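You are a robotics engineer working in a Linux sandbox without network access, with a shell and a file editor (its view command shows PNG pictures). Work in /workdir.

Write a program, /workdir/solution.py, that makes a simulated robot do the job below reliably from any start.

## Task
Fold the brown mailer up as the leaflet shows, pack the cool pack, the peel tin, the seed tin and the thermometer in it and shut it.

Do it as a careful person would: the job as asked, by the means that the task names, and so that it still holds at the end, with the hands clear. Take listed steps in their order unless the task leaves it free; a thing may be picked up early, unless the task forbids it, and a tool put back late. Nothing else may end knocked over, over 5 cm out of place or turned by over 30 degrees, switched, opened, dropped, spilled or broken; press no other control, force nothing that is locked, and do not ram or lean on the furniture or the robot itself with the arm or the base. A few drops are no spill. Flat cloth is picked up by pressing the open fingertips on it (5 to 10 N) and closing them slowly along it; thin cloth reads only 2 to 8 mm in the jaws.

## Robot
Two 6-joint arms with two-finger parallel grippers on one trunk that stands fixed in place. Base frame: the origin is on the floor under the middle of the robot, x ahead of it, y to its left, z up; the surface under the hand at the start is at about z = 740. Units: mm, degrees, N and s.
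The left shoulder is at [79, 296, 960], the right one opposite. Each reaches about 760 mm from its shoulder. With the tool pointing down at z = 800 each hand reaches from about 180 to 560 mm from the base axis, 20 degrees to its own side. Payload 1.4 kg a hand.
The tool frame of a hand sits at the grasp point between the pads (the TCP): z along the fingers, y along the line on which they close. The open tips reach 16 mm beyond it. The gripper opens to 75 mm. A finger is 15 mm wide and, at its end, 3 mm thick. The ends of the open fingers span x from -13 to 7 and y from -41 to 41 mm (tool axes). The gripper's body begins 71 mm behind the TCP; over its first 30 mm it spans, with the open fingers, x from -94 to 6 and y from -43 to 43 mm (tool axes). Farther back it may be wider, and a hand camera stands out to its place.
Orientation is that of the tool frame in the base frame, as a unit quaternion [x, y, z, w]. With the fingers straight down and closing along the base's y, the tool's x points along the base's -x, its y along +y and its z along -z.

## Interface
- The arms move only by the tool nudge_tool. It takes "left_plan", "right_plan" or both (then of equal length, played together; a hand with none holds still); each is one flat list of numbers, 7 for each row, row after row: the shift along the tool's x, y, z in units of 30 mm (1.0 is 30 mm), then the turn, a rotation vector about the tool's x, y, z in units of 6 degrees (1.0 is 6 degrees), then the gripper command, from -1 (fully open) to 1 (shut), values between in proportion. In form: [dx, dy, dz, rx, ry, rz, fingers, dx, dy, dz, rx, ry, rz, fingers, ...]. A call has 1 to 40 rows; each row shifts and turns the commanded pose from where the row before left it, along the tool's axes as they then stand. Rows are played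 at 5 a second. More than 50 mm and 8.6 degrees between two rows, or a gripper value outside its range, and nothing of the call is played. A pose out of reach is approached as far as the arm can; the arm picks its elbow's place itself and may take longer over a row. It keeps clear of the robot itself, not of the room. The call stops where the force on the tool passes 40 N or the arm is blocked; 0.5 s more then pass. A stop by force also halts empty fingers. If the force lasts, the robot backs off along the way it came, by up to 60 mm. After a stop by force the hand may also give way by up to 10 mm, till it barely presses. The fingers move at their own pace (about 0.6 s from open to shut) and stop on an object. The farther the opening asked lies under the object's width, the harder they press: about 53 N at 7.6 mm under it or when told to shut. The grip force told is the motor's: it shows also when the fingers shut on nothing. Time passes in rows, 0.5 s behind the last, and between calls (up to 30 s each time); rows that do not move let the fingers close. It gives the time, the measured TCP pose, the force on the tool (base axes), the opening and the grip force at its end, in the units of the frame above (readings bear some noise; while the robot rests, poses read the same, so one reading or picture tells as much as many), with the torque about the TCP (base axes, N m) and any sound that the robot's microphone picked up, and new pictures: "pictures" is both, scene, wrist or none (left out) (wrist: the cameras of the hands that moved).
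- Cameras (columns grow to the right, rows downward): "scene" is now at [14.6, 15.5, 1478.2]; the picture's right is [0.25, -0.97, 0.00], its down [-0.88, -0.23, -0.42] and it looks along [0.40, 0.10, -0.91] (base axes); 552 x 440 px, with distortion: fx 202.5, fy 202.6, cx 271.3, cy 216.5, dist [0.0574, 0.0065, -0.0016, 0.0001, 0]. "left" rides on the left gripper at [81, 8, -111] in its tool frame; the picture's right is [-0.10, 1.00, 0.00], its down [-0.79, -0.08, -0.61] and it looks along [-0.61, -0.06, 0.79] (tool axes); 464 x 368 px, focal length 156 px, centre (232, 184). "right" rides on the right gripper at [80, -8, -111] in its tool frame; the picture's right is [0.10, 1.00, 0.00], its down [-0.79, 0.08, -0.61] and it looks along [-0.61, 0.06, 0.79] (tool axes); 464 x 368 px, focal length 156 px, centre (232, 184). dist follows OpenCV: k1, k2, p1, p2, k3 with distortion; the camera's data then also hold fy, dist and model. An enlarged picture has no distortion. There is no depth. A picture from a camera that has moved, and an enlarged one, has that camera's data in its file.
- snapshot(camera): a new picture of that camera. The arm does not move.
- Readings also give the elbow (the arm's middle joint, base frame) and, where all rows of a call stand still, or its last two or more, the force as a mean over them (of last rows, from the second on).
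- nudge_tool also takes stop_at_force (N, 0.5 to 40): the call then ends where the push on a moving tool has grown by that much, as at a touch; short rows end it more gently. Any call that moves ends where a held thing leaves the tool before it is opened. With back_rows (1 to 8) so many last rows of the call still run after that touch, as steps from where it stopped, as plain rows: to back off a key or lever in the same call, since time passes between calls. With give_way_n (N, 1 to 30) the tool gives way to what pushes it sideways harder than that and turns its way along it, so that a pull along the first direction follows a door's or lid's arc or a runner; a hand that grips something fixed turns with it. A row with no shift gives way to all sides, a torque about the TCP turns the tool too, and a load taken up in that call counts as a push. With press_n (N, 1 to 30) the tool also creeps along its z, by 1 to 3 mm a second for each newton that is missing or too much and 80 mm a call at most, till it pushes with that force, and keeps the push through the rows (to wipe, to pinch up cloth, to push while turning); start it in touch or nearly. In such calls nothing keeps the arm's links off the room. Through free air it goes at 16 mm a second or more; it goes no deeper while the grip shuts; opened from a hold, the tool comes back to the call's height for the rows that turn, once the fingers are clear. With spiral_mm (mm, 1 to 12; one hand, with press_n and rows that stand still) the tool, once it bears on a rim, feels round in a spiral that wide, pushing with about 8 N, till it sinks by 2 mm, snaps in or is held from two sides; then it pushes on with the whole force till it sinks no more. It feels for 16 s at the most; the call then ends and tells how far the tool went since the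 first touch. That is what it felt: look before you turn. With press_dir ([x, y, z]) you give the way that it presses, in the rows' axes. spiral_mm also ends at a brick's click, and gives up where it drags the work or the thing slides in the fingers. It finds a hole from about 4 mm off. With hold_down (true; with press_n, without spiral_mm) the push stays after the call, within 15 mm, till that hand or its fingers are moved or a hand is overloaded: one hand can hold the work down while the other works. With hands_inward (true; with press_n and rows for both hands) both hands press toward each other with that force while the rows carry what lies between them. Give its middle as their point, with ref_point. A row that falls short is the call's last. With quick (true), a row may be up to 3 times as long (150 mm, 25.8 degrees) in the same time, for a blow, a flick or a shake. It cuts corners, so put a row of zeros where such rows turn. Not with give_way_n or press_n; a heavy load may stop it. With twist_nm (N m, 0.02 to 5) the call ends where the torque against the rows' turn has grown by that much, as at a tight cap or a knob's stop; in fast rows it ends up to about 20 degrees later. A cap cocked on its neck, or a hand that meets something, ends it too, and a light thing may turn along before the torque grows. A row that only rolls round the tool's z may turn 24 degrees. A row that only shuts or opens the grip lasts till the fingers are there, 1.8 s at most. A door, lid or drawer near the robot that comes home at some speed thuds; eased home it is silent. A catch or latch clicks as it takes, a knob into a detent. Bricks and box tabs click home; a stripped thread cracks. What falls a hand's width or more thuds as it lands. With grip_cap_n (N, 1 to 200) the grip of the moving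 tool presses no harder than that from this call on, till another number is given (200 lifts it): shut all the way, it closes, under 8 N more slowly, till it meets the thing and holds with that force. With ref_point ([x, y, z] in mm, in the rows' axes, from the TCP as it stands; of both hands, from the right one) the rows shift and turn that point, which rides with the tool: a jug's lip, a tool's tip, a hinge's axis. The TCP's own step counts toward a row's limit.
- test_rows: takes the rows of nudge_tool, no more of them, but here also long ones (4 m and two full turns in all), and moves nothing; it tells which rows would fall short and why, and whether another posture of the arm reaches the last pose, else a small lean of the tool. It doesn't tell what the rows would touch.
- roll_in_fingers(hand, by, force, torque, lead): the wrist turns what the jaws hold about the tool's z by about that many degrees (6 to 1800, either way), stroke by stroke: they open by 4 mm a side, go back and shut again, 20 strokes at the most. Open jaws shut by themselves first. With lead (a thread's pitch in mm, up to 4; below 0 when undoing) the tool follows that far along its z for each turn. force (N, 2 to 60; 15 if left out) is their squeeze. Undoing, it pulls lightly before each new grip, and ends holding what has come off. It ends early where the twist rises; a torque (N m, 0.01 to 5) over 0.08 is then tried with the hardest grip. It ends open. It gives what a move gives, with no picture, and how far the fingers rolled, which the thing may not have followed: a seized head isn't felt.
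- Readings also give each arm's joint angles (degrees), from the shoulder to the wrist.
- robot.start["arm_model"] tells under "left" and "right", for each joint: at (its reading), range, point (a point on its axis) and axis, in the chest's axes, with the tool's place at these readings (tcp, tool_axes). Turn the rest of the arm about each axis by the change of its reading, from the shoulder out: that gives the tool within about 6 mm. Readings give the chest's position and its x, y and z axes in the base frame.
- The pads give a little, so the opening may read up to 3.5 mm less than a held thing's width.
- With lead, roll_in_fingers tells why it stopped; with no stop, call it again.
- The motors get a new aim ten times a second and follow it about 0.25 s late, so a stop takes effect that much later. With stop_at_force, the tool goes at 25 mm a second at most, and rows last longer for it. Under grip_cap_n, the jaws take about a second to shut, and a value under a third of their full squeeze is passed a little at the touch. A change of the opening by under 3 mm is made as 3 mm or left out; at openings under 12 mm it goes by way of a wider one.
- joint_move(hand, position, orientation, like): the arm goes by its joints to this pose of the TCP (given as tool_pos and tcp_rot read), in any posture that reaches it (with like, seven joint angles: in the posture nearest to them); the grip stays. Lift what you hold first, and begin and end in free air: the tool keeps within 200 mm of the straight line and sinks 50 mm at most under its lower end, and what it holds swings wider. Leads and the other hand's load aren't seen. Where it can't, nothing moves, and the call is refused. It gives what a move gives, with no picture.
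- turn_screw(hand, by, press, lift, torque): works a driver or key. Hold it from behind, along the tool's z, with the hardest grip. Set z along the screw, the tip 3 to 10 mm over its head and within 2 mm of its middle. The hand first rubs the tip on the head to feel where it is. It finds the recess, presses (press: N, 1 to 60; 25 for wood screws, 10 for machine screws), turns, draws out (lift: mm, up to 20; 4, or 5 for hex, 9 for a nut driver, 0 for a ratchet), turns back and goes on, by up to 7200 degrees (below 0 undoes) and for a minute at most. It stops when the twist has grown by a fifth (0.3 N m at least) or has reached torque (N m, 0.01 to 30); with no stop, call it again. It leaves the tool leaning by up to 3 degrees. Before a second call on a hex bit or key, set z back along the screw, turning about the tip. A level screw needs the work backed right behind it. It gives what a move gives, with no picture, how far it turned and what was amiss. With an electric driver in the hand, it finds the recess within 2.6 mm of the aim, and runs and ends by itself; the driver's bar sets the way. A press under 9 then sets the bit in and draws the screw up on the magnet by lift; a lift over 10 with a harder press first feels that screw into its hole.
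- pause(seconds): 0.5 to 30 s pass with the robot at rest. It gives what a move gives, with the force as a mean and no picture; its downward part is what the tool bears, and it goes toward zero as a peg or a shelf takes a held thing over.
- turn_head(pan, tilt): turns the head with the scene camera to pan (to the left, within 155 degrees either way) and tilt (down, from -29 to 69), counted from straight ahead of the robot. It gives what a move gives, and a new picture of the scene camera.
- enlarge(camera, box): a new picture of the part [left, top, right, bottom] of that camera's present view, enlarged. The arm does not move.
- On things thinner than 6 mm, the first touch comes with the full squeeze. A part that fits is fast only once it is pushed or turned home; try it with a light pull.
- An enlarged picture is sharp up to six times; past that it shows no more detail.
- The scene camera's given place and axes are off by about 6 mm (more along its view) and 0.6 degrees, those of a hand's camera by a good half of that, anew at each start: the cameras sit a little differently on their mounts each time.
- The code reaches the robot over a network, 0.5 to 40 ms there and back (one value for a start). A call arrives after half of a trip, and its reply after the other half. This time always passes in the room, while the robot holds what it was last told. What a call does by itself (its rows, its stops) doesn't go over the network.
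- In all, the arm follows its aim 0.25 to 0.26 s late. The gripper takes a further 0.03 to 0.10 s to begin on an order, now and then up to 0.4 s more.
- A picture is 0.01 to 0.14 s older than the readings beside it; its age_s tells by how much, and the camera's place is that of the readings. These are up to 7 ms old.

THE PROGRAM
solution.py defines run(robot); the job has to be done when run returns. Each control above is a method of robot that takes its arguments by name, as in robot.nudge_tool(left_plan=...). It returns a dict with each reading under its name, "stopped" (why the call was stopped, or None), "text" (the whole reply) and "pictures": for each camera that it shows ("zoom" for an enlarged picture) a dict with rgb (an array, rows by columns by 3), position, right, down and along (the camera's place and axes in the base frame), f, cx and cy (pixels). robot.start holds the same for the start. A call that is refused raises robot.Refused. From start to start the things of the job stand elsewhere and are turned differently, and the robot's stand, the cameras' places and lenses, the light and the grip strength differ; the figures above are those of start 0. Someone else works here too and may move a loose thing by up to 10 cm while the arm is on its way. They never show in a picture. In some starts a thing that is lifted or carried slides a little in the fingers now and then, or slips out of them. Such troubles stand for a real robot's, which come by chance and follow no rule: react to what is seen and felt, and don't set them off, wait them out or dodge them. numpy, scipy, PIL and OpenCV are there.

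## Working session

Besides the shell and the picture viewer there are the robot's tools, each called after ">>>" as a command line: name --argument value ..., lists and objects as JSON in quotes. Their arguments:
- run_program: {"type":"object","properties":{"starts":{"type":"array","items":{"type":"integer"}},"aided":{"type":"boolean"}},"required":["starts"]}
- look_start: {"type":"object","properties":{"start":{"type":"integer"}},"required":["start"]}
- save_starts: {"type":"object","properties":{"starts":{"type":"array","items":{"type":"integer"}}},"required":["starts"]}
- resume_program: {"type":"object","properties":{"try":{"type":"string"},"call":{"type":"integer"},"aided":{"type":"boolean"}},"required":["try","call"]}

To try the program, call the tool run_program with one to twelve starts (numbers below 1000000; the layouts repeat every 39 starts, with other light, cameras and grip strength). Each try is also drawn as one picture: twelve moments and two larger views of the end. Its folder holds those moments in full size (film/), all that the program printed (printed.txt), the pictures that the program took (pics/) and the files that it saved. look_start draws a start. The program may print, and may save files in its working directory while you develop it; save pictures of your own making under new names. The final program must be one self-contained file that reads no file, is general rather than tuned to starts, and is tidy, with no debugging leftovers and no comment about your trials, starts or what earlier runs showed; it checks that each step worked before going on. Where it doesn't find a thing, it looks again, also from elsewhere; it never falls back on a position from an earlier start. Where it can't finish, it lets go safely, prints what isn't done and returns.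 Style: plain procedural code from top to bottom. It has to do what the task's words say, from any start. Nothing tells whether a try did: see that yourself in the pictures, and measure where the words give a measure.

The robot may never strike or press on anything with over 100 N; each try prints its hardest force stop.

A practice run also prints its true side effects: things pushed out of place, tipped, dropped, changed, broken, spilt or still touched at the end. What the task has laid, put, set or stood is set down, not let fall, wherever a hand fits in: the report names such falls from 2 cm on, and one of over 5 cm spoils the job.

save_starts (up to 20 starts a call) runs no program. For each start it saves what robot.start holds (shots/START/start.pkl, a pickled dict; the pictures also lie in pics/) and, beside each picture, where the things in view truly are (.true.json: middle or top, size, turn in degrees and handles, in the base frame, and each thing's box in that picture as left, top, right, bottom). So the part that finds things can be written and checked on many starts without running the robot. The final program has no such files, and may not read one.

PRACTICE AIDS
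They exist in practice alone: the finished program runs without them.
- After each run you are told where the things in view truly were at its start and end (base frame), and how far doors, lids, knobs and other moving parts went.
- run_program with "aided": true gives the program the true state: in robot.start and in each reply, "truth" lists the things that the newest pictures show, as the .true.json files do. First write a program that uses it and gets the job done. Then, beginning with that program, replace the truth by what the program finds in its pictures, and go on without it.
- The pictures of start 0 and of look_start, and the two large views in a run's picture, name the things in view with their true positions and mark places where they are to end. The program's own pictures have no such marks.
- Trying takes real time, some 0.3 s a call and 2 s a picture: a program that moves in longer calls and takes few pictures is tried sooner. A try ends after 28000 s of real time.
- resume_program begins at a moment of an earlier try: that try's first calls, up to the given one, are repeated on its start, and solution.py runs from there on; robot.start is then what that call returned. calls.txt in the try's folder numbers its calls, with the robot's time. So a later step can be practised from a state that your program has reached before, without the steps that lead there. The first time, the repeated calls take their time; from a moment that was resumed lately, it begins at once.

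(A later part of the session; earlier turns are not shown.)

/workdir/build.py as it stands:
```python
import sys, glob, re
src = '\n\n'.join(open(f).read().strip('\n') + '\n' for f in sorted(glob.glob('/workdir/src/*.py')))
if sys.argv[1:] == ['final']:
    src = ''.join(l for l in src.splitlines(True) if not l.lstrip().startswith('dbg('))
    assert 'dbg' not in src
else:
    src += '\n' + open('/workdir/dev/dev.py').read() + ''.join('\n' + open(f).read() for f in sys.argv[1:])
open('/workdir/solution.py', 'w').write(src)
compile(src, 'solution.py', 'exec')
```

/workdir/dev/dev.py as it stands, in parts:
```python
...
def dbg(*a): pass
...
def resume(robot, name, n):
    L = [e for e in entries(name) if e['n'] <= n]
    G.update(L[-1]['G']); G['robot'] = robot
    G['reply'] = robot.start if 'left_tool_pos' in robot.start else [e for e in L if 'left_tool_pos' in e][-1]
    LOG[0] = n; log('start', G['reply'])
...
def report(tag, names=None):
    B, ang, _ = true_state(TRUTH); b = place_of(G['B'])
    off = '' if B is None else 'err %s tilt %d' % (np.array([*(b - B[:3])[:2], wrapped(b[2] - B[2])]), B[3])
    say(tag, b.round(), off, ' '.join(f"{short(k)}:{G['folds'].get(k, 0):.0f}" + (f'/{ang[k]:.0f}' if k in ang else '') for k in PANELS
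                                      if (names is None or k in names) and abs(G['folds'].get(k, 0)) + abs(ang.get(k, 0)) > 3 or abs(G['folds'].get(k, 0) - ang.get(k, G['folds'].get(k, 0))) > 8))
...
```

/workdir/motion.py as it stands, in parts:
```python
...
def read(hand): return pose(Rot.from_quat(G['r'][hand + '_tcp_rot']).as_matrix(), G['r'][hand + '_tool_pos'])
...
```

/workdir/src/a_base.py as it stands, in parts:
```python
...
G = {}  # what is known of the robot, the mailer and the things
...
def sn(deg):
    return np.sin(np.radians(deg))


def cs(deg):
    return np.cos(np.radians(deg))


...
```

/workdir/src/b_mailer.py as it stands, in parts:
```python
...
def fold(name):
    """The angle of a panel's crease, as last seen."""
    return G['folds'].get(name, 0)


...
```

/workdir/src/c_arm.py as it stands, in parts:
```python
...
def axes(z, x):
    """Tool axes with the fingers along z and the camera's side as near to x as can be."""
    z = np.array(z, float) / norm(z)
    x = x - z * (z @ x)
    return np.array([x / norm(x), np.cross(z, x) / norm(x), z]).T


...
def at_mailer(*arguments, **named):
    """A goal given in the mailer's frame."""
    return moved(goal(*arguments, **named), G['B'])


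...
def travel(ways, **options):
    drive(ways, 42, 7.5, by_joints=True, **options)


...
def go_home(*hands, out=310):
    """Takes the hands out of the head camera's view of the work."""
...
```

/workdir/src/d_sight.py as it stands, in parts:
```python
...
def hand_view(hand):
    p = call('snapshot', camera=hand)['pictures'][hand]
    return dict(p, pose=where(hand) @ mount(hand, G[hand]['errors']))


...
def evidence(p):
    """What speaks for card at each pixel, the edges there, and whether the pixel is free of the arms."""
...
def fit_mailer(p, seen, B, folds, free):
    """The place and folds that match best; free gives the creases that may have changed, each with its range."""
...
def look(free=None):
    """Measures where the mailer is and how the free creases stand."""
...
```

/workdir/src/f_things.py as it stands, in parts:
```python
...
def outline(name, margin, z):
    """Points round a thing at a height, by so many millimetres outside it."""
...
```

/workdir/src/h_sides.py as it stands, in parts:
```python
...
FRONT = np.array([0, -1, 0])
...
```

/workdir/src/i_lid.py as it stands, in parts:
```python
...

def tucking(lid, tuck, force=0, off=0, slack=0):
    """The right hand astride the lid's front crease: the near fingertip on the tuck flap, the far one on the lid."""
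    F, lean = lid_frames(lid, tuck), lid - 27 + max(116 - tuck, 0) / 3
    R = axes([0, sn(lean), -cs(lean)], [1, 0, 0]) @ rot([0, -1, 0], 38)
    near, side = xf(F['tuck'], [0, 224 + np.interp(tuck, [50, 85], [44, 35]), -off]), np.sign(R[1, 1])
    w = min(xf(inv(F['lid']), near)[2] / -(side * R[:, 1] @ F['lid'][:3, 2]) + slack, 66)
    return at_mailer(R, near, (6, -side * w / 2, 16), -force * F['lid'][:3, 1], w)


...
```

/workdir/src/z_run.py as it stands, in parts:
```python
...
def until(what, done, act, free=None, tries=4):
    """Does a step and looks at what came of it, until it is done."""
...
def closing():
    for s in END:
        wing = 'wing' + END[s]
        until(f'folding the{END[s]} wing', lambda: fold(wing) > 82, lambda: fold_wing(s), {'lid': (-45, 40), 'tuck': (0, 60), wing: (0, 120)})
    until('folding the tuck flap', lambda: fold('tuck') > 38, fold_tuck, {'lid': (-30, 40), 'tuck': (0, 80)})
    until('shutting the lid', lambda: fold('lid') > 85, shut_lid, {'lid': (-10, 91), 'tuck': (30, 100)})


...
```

View /workdir/tmp/m.png

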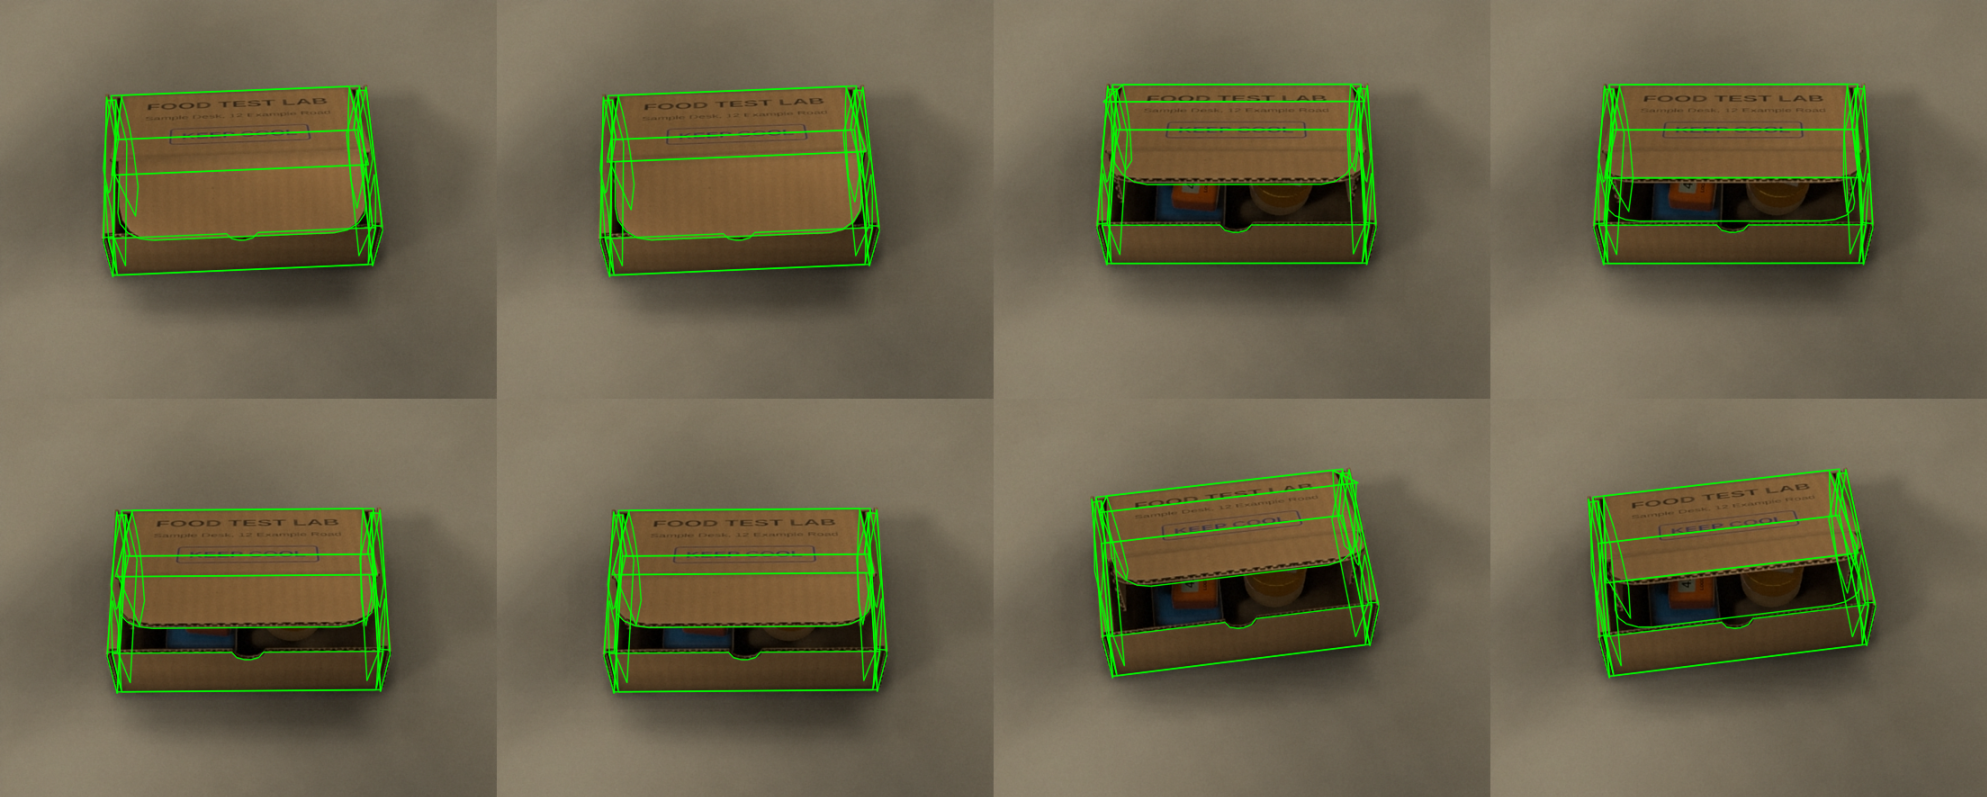

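```bash
cd /workdir && python3 - <<'E'
s = open('src/i_lid.py').read()
s = s.replace('''def tucking(''', '''def lid_from_side():
    """Measures the lid and the tuck flap with the left hand's camera; from above they hide in the mailer's outline."""
    travel({'left': at_mailer(axes([sn(40), 0, -cs(40)], FRONT), [-140, 65, 165])}, settle=1)
    p = hand_view('left')
    G['folds'] = fit_mailer(p, evidence(p), G['B'], G['folds'], {'lid': (-20, 92), 'tuck': (0, 110)})[1]
    dbg(report('side', ['lid', 'tuck']))
    go_home('left')
    return fold('lid')


def tucking(''')
open('src/i_lid.py','w').write(s)
s = open('src/z_run.py').read()
s = s.replace("lambda: fold('lid') > 85, shut_lid", "lambda: lid_from_side() > 85, shut_lid")
open('src/z_run.py','w').write(s)
E
cat > tmp/r1.py <<'E'
PEEK = True
def run(robot):
    resume(robot, '074_start24', 470)
    look({'lid': (-10, 91), 'tuck': (30, 100)})
    try: until('shutting the lid', lambda: lid_from_side() > 85, shut_lid, {'lid': (-10, 91), 'tuck': (30, 100)}, 1)
    except Unfinished: print('no')
E
python3 build.py tmp/r1.py
```

```text
(no output)
```

>>> resume_program --try "074_start24" --call 470 --aided true

```text
start 24: the program ran to its end; ended at 923 s after 28 calls; force stops 0; side effects: none; picture: runs/076_start24/film.png
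truly, at the start (base frame, mm): brown mailer middle [415.0, -8.0, 741.0], turned -72.0 degrees; cool pack middle [483.0, 480.0, 749.0], turned -146.0 degrees; brown mailer inside top [419.0, -6.0, 743.0], turned -72.0 degrees; peel tin middle [507.0, 230.0, 749.0], turned -20.0 degrees; seed tin middle [605.0, -152.0, 749.0], turned -138.0 degrees; thermometer middle [508.0, -346.0, 748.0], turned -20.0 degrees; brown mailer right front ear middle [372.0, -143.0, 741.0], turned to -0.0 degrees (shut 90.0, open 0.0); brown mailer left inner wall middle [357.0, 170.0, 741.0], turned to 0.0 degrees (shut 90.0, open 0.0); brown mailer right inner wall middle [474.0, -185.0, 741.0], turned to 0.0 degrees (shut 90.0, open 0.0); brown mailer right wall top middle [464.0, -155.0, 741.0], turned to 0.0 degrees (shut 90.0, open 0.0); brown mailer left wall top middle [367.0, 139.0, 741.0], turned to 0.0 degrees (shut 90.0, open 0.0); brown mailer right outer wall middle [454.0, -124.0, 741.0], turned to -0.0 degrees (shut 90.0, open 0.0)
truly, at the end (base frame, mm): brown mailer middle [466.0, 0.0, 741.0], turned -91.0 degrees; cool pack middle [468.0, 38.0, 752.0], turned 176.0 degrees; brown mailer right wall top middle [465.0, -90.0, 800.0], turned to 88.5 degrees (shut 90.0, open 0.0); brown mailer right lid wing middle [463.0, -80.0, 815.0], turned to 95.6 degrees (shut 90.0, open 0.0); brown mailer left wall top middle [467.0, 90.0, 800.0], turned to 86.6 degrees (shut 90.0, open 0.0); brown mailer left lid wing middle [465.0, 80.0, 815.0], turned to 95.1 degrees (shut 90.0, open 0.0); brown mailer right outer wall middle [465.0, -94.0, 771.0], turned to 89.5 degrees (shut 90.0, open 0.0); brown mailer right inner wall middle [465.0, -87.0, 771.0], turned to 90.8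 degrees (shut 90.0, open 0.0); brown mailer left outer wall middle [467.0, 93.0, 771.0], turned to 89.5 degrees (shut 90.0, open 0.0); brown mailer left inner wall middle [467.0, 86.0, 771.0], turned to 92.6 degrees (shut 90.0, open 0.0); brown mailer tuck flap middle [408.0, 1.0, 859.0], turned to 47.9 degrees (shut 90.0, open 0.0); brown mailer front wall middle [410.0, 1.0, 770.0], turned to 90.6 degrees (shut 90.0, open 0.0); brown mailer lid middle [477.0, 0.0, 832.0], turned to 53.3 degrees (shut 90.0, open 0.0); brown mailer back wall middle [522.0, -1.0, 771.0], turned to 90.8 degrees (shut 90.0, open 0.0)
truly, parts that move: brown mailer right front ear turns from 90 (shut) to 0 (open) degrees: -0 at the start, -0 to -0 on the way, -0 at the end; brown mailer left inner wall turns from 90 (shut) to 0 (open) degrees: 0 at the start, 0 to 92.6 on the way, 92.6 at the end; brown mailer right inner wall turns from 90 (shut) to 0 (open) degrees: 0 at the start, 0 to 90.8 on the way, 90.8 at the end; brown mailer right wall top turns from 90 (shut) to 0 (open) degrees: 0 at the start, 0 to 88.8 on the way, 88.5 at the end; brown mailer left wall top turns from 90 (shut) to 0 (open) degrees: 0 at the start, 0 to 86.8 on the way, 86.6 at the end; brown mailer right outer wall turns from 90 (shut) to 0 (open) degrees: -0 at the start, -0 to 89.5 on the way, 89.5 at the end; brown mailer left lid wing turns from 90 (shut) to 0 (open) degrees: 95.3 at the start, 95.1 to 95.3 on the way, 95.1 at the end; brown mailer left outer wall turns from 90 (shut) to 0 (open) degrees: 89.5 at the start, 89.5 to 89.5 on the way, 89.5 at the end
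471 look [414.   5. -88.] err [-5.  -2.3 -0.6] tilt 0 lid:64/53 tuck:92/56
471 MARK shutting the lid t=859
473 side [414.   5. -88.] err [-5.  -2.3 -0.6] tilt 0 lid:58/53 tuck:52/56
477 pinch r [ -2.  -11.3 101.3] miss [-2.  26.2 21.8] F [ 2.3 -3.6  5.8] w 48.1 ff 54.0
478 peek pinch [437.   9. -88.  11.] front:91 iL:93 iR:91 lid:54 oR:90 tL:87 tR:89 tuck:64 wL:95 wR:96
479 70 r [ -3.6 -20.3  86.4] miss [-3.6 19.2 22.5] F [ 1.1 -0.4  8.1] w 48.1 ff 55.4
480 peek 70 [437.   9. -88.  10.] front:91 iL:93 iR:91 lid:62 oR:90 tL:87 tR:89 tuck:64 wL:95 wR:96
482 STOPPED stopped in row 10 (right hand): the held thing left the tool; the commanded pose
483 72 l [-51.7 -22.3  81.3] miss [-1.7 -6.9 -4.6] F [-2.9 -6.8  2.6] w 0.0 ff 42.6
484 peek 72 [465.   0. -90.   0.] front:91 iL:93 iR:91 lid:78 oL:90 tL:87 tR:88 tuck:15 wL:95 wR:96
485 free l [-52.2 -21.2  80.2] miss [-2.2 -5.8 -5.7] F [-1.8 -4.5  2.1] w 0.0 ff 42.7
486 peek free [465.   0. -90.   0.] back:91 front:91 iL:93 lid:75 oL:90 tL:87 tR:88 tuck:40 wL:95 wR:96
490 90 l [-58.6 -27.2  48. ] miss [ -8.6  -7.2 -14. ] F [-1.6 -2.9  2.9] w 0.0 ff 42.2
491 peek 90 [466.   0. -91.   0.] back:91 front:91 iL:93 iR:91 lid:86 oL:90 tL:87 tuck:48 wL:95 wR:96
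495 look [463.  -2. -91.] err [-3.3 -2.2 -0.2] tilt 0 lid:60 tuck:31/48
495 TILTED left 4
497 side [463.  -2. -91.] err [-3.3 -2.2 -0.2] tilt 0 lid:58/53 tuck:40/48
no
```

```bash
cd /workdir && wc -l src/*.py dev/dev.py build.py && cat src/a_base.py src/b_mailer.py
```

```text
   76 src/a_base.py
   99 src/b_mailer.py
  272 src/c_arm.py
  213 src/d_sight.py
  104 src/e_calibrate.py
  211 src/f_things.py
  195 src/g_blank.py
  111 src/h_sides.py
  120 src/i_lid.py
  135 src/z_run.py
   58 dev/dev.py
    9 build.py
 1603 total
"""Folds the brown mailer up, packs the four things in it and shuts it."""
import re

import cv2
import numpy as np
from numpy.linalg import inv, norm
from scipy.ndimage import map_coordinates
from scipy.optimize import least_squares
from scipy.spatial.transform import Rotation

G = {}  # what is known of the robot, the mailer and the things
UP = np.array([0, 0, 1.0])


class Stopped(Exception):
    """A move was cut short, or did not have its effect; the step is to be tried again."""


class Unfinished(Exception):
    """A step cannot be brought off."""


# ---------------------------------------------------------------- geometry

def sn(deg):
    return np.sin(np.radians(deg))


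def cs(deg):
    return np.cos(np.radians(deg))


def azimuth(v):
    return np.degrees(np.arctan2(v[1], v[0]))


def wrapped(deg, period=360):
    return (deg + period / 2) % period - period / 2


def rot(axis, deg):
    x, y, z = np.asarray(axis, float) / norm(axis)
    K = np.array([[0, -z, y], [z, 0, -x], [-y, x, 0]])
    return np.eye(3) + sn(deg) * K + (1 - cs(deg)) * K @ K


def rotvec(R):
    return Rotation.from_matrix(R).as_rotvec()


def pose(R, p):
    T = np.eye(4)
    T[:3, :3], T[:3, 3] = R, p
    return T


def shift(p):
    return pose(np.eye(3), p)


def twist(x):
    return pose(Rotation.from_rotvec(x[3:]).as_matrix(), x[:3])


def xf(T, points):
    return np.asarray(points, float) @ T[:3, :3].T + T[:3, 3]


def between(A, B, t):
    turn = Rotation.from_rotvec(t * rotvec(A[:3, :3].T @ B[:3, :3])).as_matrix()
    return pose(A[:3, :3] @ turn, A[:3, 3] + t * (B[:3, 3] - A[:3, 3]))


def gap(A, B):
    """How many millimetres and degrees two poses lie apart."""
    return np.array([norm(A[:3, 3] - B[:3, 3]), np.degrees(norm(rotvec(A[:3, :3].T @ B[:3, :3])))])


# ---------------------------------------------------------------- the mailer
# Its frame: origin on the table under the middle of its floor, u to the right, v toward the lid.

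TABLE = 740.0
CARD = 2.8
MIDDLE = np.array([0, 60, CARD])  # of the flat blank


def mirrored(points, su=-1, sv=1):
    return [(su * u, sv * v) for u, v in points]


def rect(u0, u1, v0, v1):
    return [(u0, v0), (u1, v0), (u1, v1), (u0, v1)]


def both_halves(points):
    return points + mirrored(points)[::-1]


NOTCH = [(2, -104), (7.4, -107), (10.5, -114.5)]
EAR = [(90, 60), (138, 60), (141.7, 63.3), (141.7, 96.3), (117, 110.5), (90, 112.3)]
WING = [(82.2, 117.5), (93, 120), (104, 126.5), (117, 141), (131, 163.5), (131, 200.5), (82.2, 217.5)]
TUCK = [(77.2, 224), (77.2, 254.5), (75.5, 263), (70.8, 270), (63.6, 274.8), (55.2, 276.5)]
INNER = [(158.1, -54.2), (213.5, -51), (213.5, 51), (158.1, 54.2)]

# panel: the panel that it hangs on, a point of their crease, the way out from the crease, the outline when flat
PANELS = {'floor': (None, None, None, rect(-93.2, 93.2, -56.5, 56.5)),
          'front': ('floor', (0, -56.5), (0, -1), both_halves(NOTCH + [(90, -114.5), (90, -56.5)])),
          'back': ('floor', (0, 56.5), (0, 1), rect(-90, 90, 56.5, 114.4)),
          'lid': ('back', (0, 114.4), (0, 1), rect(-82.2, 82.2, 114.4, 224)),
          'tuck': ('lid', (0, 224), (0, 1), both_halves(TUCK))}
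END = {1: ' right', -1: ' left'}
for s, end in END.items():
    PANELS['front ear' + end] = ('front', (90 * s, 0), (s, 0), mirrored(EAR, s, -1))
    PANELS['back ear' + end] = ('back', (90 * s, 0), (s, 0), mirrored(EAR, s))
    PANELS['outer' + end] = ('floor', (93.2 * s, 0), (s, 0), rect(93.2 * s, 151.3 * s, -57.7, 57.7))
    PANELS['top' + end] = ('outer' + end, (151.3 * s, 0), (s, 0), rect(151.3 * s, 158.1 * s, -54.5, 54.5))
    PANELS['inner' + end] = ('top' + end, (158.1 * s, 0), (s, 0), mirrored(INNER, s))
    PANELS['wing' + end] = ('lid', (82.2 * s, 0), (s, 0), mirrored(WING, s))


def flat(x, y, yaw):
    return pose(rot(UP, yaw), [x, y, TABLE])


def place_of(B):
    return np.array([B[0, 3], B[1, 3], np.degrees(np.arctan2(B[1, 0], B[0, 0]))])


def fold(name):
    """The angle of a panel's crease, as last seen."""
    return G['folds'].get(name, 0)


def frames(folds):
    """For each panel, where its points of the flat blank go when the creases are folded by these angles."""
    F = {'floor': np.eye(4)}
    for name, (parent, c, out, _) in PANELS.items():
        if parent:
            R, c = rot([out[1], -out[0], 0], folds.get(name, 0)), np.array([*c, CARD / 2])
            F[name] = F[parent] @ pose(R, c - R @ c)
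    return F


def panel_map():
    """The flat blank in half millimetres, each panel filled with its number, from 1 on."""
    image = np.zeros((1200, 1200), np.uint8)
    for i, panel in enumerate(PANELS.values()):
        cv2.fillPoly(image, [np.round(np.array(panel[3]) * 2 + 600).astype(np.int32)], i + 1)
    return image


PANEL_MAP = panel_map()


def panel_at(uv):
    k = np.clip(uv * 2 + 600.5, 0, 1199).astype(int)
    return PANEL_MAP[k[..., 1], k[..., 0]]


def edge_points():
    """Points along the panels' edges: place, way out, panel, and how far it is to the next piece of card."""
    rows = []
    for i, panel in enumerate(PANELS.values()):
        corners = np.array(panel[3], float)
        for a, b in zip(corners, np.roll(corners, -1, 0)):
            n = max(1, round(norm(b - a) / 4))
            out = np.array([b[1] - a[1], a[0] - b[0]]) / norm(b - a)
            out *= -1 if panel_at((a + b) / 2 + 1.5 * out) == i + 1 else 1
            for p in a + np.outer((np.arange(n) + .5) / n, b - a):
                rows.append([*p, *out, i, next((d for d in range(1, 9) if panel_at(p + d * out)), 9)])
    rows = np.array(rows)
    return rows[:, :2], rows[:, 2:4], rows[:, 4].astype(int), rows[:, 5]


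EDGE, EDGE_OUT, EDGE_PANEL, EDGE_GAP = edge_points()
```

```bash
cd /workdir && cat src/c_arm.py
```

```text
# ---------------------------------------------------------------- the arms

SIDE = {'left': 1, 'right': -1}
OTHER = {'left': 'right', 'right': 'left'}
TIP = np.array([0, 0, 16.0])
LIMITS = np.array([[-148, 173], [-88, 118], [2, 175], [-88, 88], [2, 178], [-118, 118]])
STIFFNESS = np.array([200, 330, 250, 27, 30, 10]) * np.pi / 180  # N m per degree
PLAY = np.array([.12, .3, .12, .55, .6, .55])  # degrees by which friction makes a joint trail
SAG = np.array([0, .02, .13, .55, .7, 1.0])  # degrees per N m of weight that the readings do not show
MASSES = np.array([0, 1.4, 1.0, .45, .4, .7])
MOUNT = {'left': twist(np.array([80.45, 7.72, -111.41, -.496, -.5476, 1.6018])),
         'right': twist(np.array([80.48, -7.76, -110.64, -.5337, -.4833, 1.4155]))}
HAND_CORNERS = np.array([(x, y, z) for y in (-30, 30) for x, z in
                         ((6, 16), (-92, -56), (-94, -101), (97, -96), (97, -130), (-80, -200), (-8, -200))])


def forward(hand, q):
    """The tool's pose, and a point and the direction of each joint's axis."""
    s = SIDE[hand]
    points = np.array([[60, 300 * s, 919], [80, 300 * s, 960], [80, 300 * s, 1224],
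                       [20, 300 * s, 1469], [-19.5, 300 * s, 1543], [20, 300 * s, 1543]])
    joints = np.array([[0, 0, -s], [0, 1, 0], [0, 1, 0], [0, 1, 0], [-s, 0, 0], [0, 1, 0]])
    T, P, A = np.eye(4), [], []
    for point, joint, angle in zip(points, joints, q):
        P.append(xf(T, point))
        A.append(T[:3, :3] @ joint)
        R = rot(joint, angle)
        T = T @ pose(R, point - R @ point)
    return T @ pose([[1, 0, 0], [0, 0, -s], [0, s, 0]], [64, 133.7 * s, 1543]), np.array(P), np.array(A)


def inverse(hand, T):
    """The joint angles, elbow up, and how far they are from their limits: below 0 is out of reach."""
    s, x, z = SIDE[hand], T[:3, 0], T[:3, 2]
    wrist = T[:3, 3] - 166.3 * z - 44 * x - [60, 300 * s, 960]
    q1 = azimuth(wrist)
    out, across = np.array([cs(q1), sn(q1), 0]), np.array([-sn(q1), cs(q1), 0])
    pitch = azimuth([z[2], z @ out]) % 360
    r, h = wrist @ out - 20 - 74 * sn(pitch), wrist[2] - 74 * cs(pitch)
    upper, fore = 264, np.hypot(245, 60)
    bend = np.degrees(np.arccos(np.clip((r * r + h * h - upper ** 2 - fore ** 2) / (2 * upper * fore), -1, 1)))
    q2 = azimuth([h, r]) - azimuth([upper + fore * cs(bend), fore * sn(bend)])
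    q3 = bend + azimuth([245, 60])
    q5 = np.degrees(np.arccos(np.clip(-s * (z @ across), -1, 1)))
    axis5 = out * cs(pitch) - UP * sn(pitch)
    q = np.array([-s * q1, q2, q3, pitch - q2 - q3, q5, azimuth([axis5 @ x, -s * (np.cross(axis5, x) @ z)])])
    return q, min((q - LIMITS[:, 0]).min(), (LIMITS[:, 1] - q).min(), (upper + fore - np.hypot(r, h)) / 2)


def room(hand, T):
    """How far a pose is from the arm's limits and from the robot's own stand; below 0 it cannot be taken."""
    P = xf(T, HAND_CORNERS)
    return min(inverse(hand, T)[1], np.maximum(P[:, 0] - 162, P[:, 2] - 885).min() / 2)


def weight_torques(hand, q):
    T, P, A = forward(hand, q)
    centres = np.array([P[0], (P[1] + P[2]) / 2, (P[2] + P[3]) / 2, P[4], P[5], xf(T, [-35, 0, -100])])
    return np.array([np.cross(9.8e-3 * MASSES[j:] @ (centres[j:] - P[j]), -UP) @ A[j] for j in range(6)])


def joint_errors(errors, torques):
    """An arm's errors: six joint offsets, six of its camera's mount, six additions to the sag, three of its shoulder."""
    return errors[:6] + (SAG + errors[12:18]) * torques


def true_pose(hand, errors, q, torques):
    return shift(errors[18:]) @ forward(hand, q + joint_errors(errors, torques))[0]


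def mount(hand, errors):
    return MOUNT[hand] @ twist(np.r_[errors[6:9], np.radians(errors[9:12])])


def reading(hand):
    return pose(Rotation.from_quat(G['reply'][hand + '_tcp_rot']).as_matrix(), G['reply'][hand + '_tool_pos'])


def where(hand):
    """The hand's true pose."""
    q = inverse(hand, reading(hand))[0]
    return true_pose(hand, G[hand]['errors'], q, weight_torques(hand, q))


def width(hand):
    return G['reply'][hand + '_grip_width']


# ---------------------------------------------------------------- moving
# A goal holds a hand's pose T, the point of the tool that does the work, the force F there and the opening w.

def call(name, **arguments):
    reply = getattr(G['robot'], name)(**arguments)
    if 'left_tool_pos' in reply:
        G['reply'] = reply
    G['heard'] += reply.get('heard') or ''
    dbg(log(name, reply, args=arguments))
    return reply


def axes(z, x):
    """Tool axes with the fingers along z and the camera's side as near to x as can be."""
    z = np.array(z, float) / norm(z)
    x = x - z * (z @ x)
    return np.array([x / norm(x), np.cross(z, x) / norm(x), z]).T


def aim(lean, toward):
    """Fingers leant from straight down toward an azimuth, the camera trailing."""
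    return rot(UP, toward) @ rot([0, -1, 0], lean) @ np.diag([-1, 1, -1])


def lowest(R):
    """The lowest point of the shut fingertips."""
    corners = np.array([(x, y, 16) for x in (-6, 6.5) for y in (-3, 3)])
    return corners[corners @ R[2] < (corners @ R[2]).min() + 1].mean(0)


def goal(R, p, point=TIP, F=(0, 0, 0), w=0):
    point = np.array(point, float)
    return dict(T=pose(R, p - R @ point), point=point, F=np.array(F, float), w=w)


def moved(g, T):
    return dict(g, T=T @ g['T'], F=T[:3, :3] @ g['F'])


def at_mailer(*arguments, **named):
    """A goal given in the mailer's frame."""
    return moved(goal(*arguments, **named), G['B'])


def stay(hand, **changes):
    return dict(G[hand]['goal'], **changes)


def drawn_back(g, mm, up=0):
    return dict(moved(g, shift(up * UP - mm * g['T'][:3, 2])), F=np.zeros(3))


def take_stock(hand):
    """After a stop the robot aims the hand at where it is."""
    G[hand].update(goal=stay(hand, T=where(hand), F=np.zeros(3)), sent=reading(hand), adrift=True,
                   q=inverse(hand, reading(hand))[0])


def in_reach(hand, g):
    """The goal, tilted about its working point by the least that brings it within the arm's range."""
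    p = xf(g['T'], g['point'])
    for tilt in range(0, 41, 2):
        turns = [rot([cs(a), sn(a), 0], tilt) for a in range(0, 360 if tilt else 1, 45)]
        T = max((pose(R, p - R @ p) @ g['T'] for R in turns), key=lambda T: room(hand, T))
        if room(hand, T) > 2:
            dbg(tilt and say('TILTED', hand, tilt))
            return dict(g, T=T)
    raise Stopped('out of reach')


def blend(hand, a, b, t, by_joints):
    g = {k: a[k] + t * (b[k] - a[k]) for k in ('point', 'F', 'w')}
    if by_joints and t < 1:
        qa, qb = inverse(hand, a['T'])[0], inverse(hand, b['T'])[0]
        return in_reach(hand, dict(g, T=forward(hand, qa + t * (qb - qa))[0]))
    return dict(g, T=between(a['T'] @ shift(a['point']), b['T'] @ shift(b['point']), t) @ shift(-g['point']))


def command(hand, g):
    """The pose to ask for so that the goal comes true, in spite of the joints' errors, softness and friction."""
    arm = G[hand]
    q = inverse(hand, shift(-arm['errors'][18:]) @ g['T'])[0]
    _, P, A = forward(hand, q)
    torques = (np.cross((xf(g['T'], g['point']) - P) / 1e3, g['F']) * A).sum(1)
    q = q - joint_errors(arm['errors'], weight_torques(hand, q))
    arm.update(trailing=np.clip(arm['trailing'] + (q - arm['q']) / .4, -1, 1), q=q)
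    return forward(hand, q + torques / STIFFNESS + PLAY * arm['trailing'])[0]


def rows_to(goals, mm, deg, by_joints):
    """The rows that take each hand from its last goal to the one given."""
    rows = {hand: [] for hand in goals}
    steps = max(max(*gap(stay(h)['T'], g['T']) / (mm, deg), norm(g['F'] - stay(h)['F']) / 8, 1) for h, g in goals.items())
    for t in np.linspace(0, 1, int(np.ceil(steps)) + 1)[1:]:
        now = {h: blend(h, stay(h), g, t, by_joints) for h, g in goals.items()}
        asked = {h: command(h, g) for h, g in now.items()}
        parts = int(max(max(gap(G[h]['sent'], T) / (48, 8.4)) for h, T in asked.items())) + 1
        for h, T in asked.items():
            poses = [between(G[h]['sent'], T, k / parts) for k in range(parts + 1)]
            for D in (inv(A) @ B for A, B in zip(poses, poses[1:])):
                rows[h].append([*D[:3, 3] / 30, *np.degrees(rotvec(D[:3, :3])) / 6, np.clip(1 - now[h]['w'] / 37.5, -1, 1)])
            G[h]['sent'] = T
    for h, g in goals.items():
        G[h]['goal'] = g
    return rows


def drive(ways, mm=30, deg=7, settle=0, by_joints=False, carrying=False, **options):
    """Takes the hands through their goals together, so many mm and degrees a row; raises Stopped at a stop."""
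    ways = {h: [in_reach(h, g) for g in (way if isinstance(way, list) else [way])] for h, way in ways.items()}
    pressing = {h: stay(h) for h in SIDE if h not in ways and norm(stay(h)['F'])}
    rows, ends = {h: [] for h in ways}, []
    for i in range(max(map(len, ways.values()))):
        for h, more in rows_to({h: way[min(i, len(way) - 1)] for h, way in ways.items()}, mm, deg, by_joints).items():
            rows[h] += more
        ends.append(len(rows[h]))
    rows = {h: r + [[0] * 6 + r[-1][6:]] * settle for h, r in rows.items()}
    for first in range(0, ends[-1] + settle, 40):
        reply = call('nudge_tool', **{h + '_plan': np.ravel(r[first:first + 40]).tolist() for h, r in rows.items()}, **options)
        why = reply['stopped'] or ''
        short = [h for h in ways if h + ' hand out of reach' in reply['text']]
        for h in SIDE if why else short:
            take_stock(h)
        row = re.search(r'row (\d+)', why)
        if 'left the tool' in why and not carrying:  # card that leaves the fingers is no reason to stop
            done = np.searchsorted(ends, first + int(row[1])) if row else len(ends)
            rest = {h: way[min(done, len(way) - 1):] for h, way in ways.items()}
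            return drive({**rest, **pressing}, mm, deg, settle, by_joints, **options)
        if why or short:
            raise Stopped(why or 'out of reach')


def travel(ways, **options):
    drive(ways, 42, 7.5, by_joints=True, **options)


def bear(hand, newtons):
    """Corrects the hand's height until it presses down that hard; returns by how much."""
    total = 0
    for _ in range(2):
        excess = G['reply'][hand + '_contact_force'][2] - newtons
        if abs(excess) > 3.5:
            rise = np.clip(excess / 2.2, -5, 5)
            drive({hand: moved(stay(hand), shift(rise * UP))})
            total += rise
    return total


def above(g, height):
    """The goal with the fingertips lifted to that height over the table."""
    return dict(moved(g, shift((TABLE + height - xf(g['T'], TIP)[2]) * UP)), F=np.zeros(3))


def home(hand, w=75, out=310):
    return goal(aim(20, (out - 390) * .44 * SIDE[hand]), [295, out * SIDE[hand], 890], w=w)


def go_home(*hands, out=310):
    """Takes the hands out of the head camera's view of the work."""
    travel({h: home(h, stay(h)['w'], out) for h in hands or SIDE})
    for h in hands or SIDE:
        if G[h]['adrift']:
            T = G[h]['sent']
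            call('joint_move', hand=h, position=T[:3, 3].tolist(), like=G['reply'][h + '_joint angles'],
                 orientation=Rotation.from_matrix(T[:3, :3]).as_quat().tolist())
            G[h]['adrift'] = False


def withdraw():
    """After a mishap: lets go, and draws the hands back and up and home."""
    for back, up in (60, 15), (20, 70), (0, 120):
        try:
            low = [h for h in SIDE if gap(stay(h)['T'], home(h)['T'])[0] > 60]
            for h in low:
                drive({h: stay(h, F=np.zeros(3), w=max(width(h) + 12, stay(h)['w']) if width(h) > 1 else 0)}, grip_cap_n=200)
            for h in low:
                g = drawn_back(stay(h), back, up)
                drive({h: [g, above(g, max(150, xf(g['T'], TIP)[2] - TABLE))]})
            return go_home()
        except Stopped:
            continue
    raise Unfinished('the hands are caught')
```

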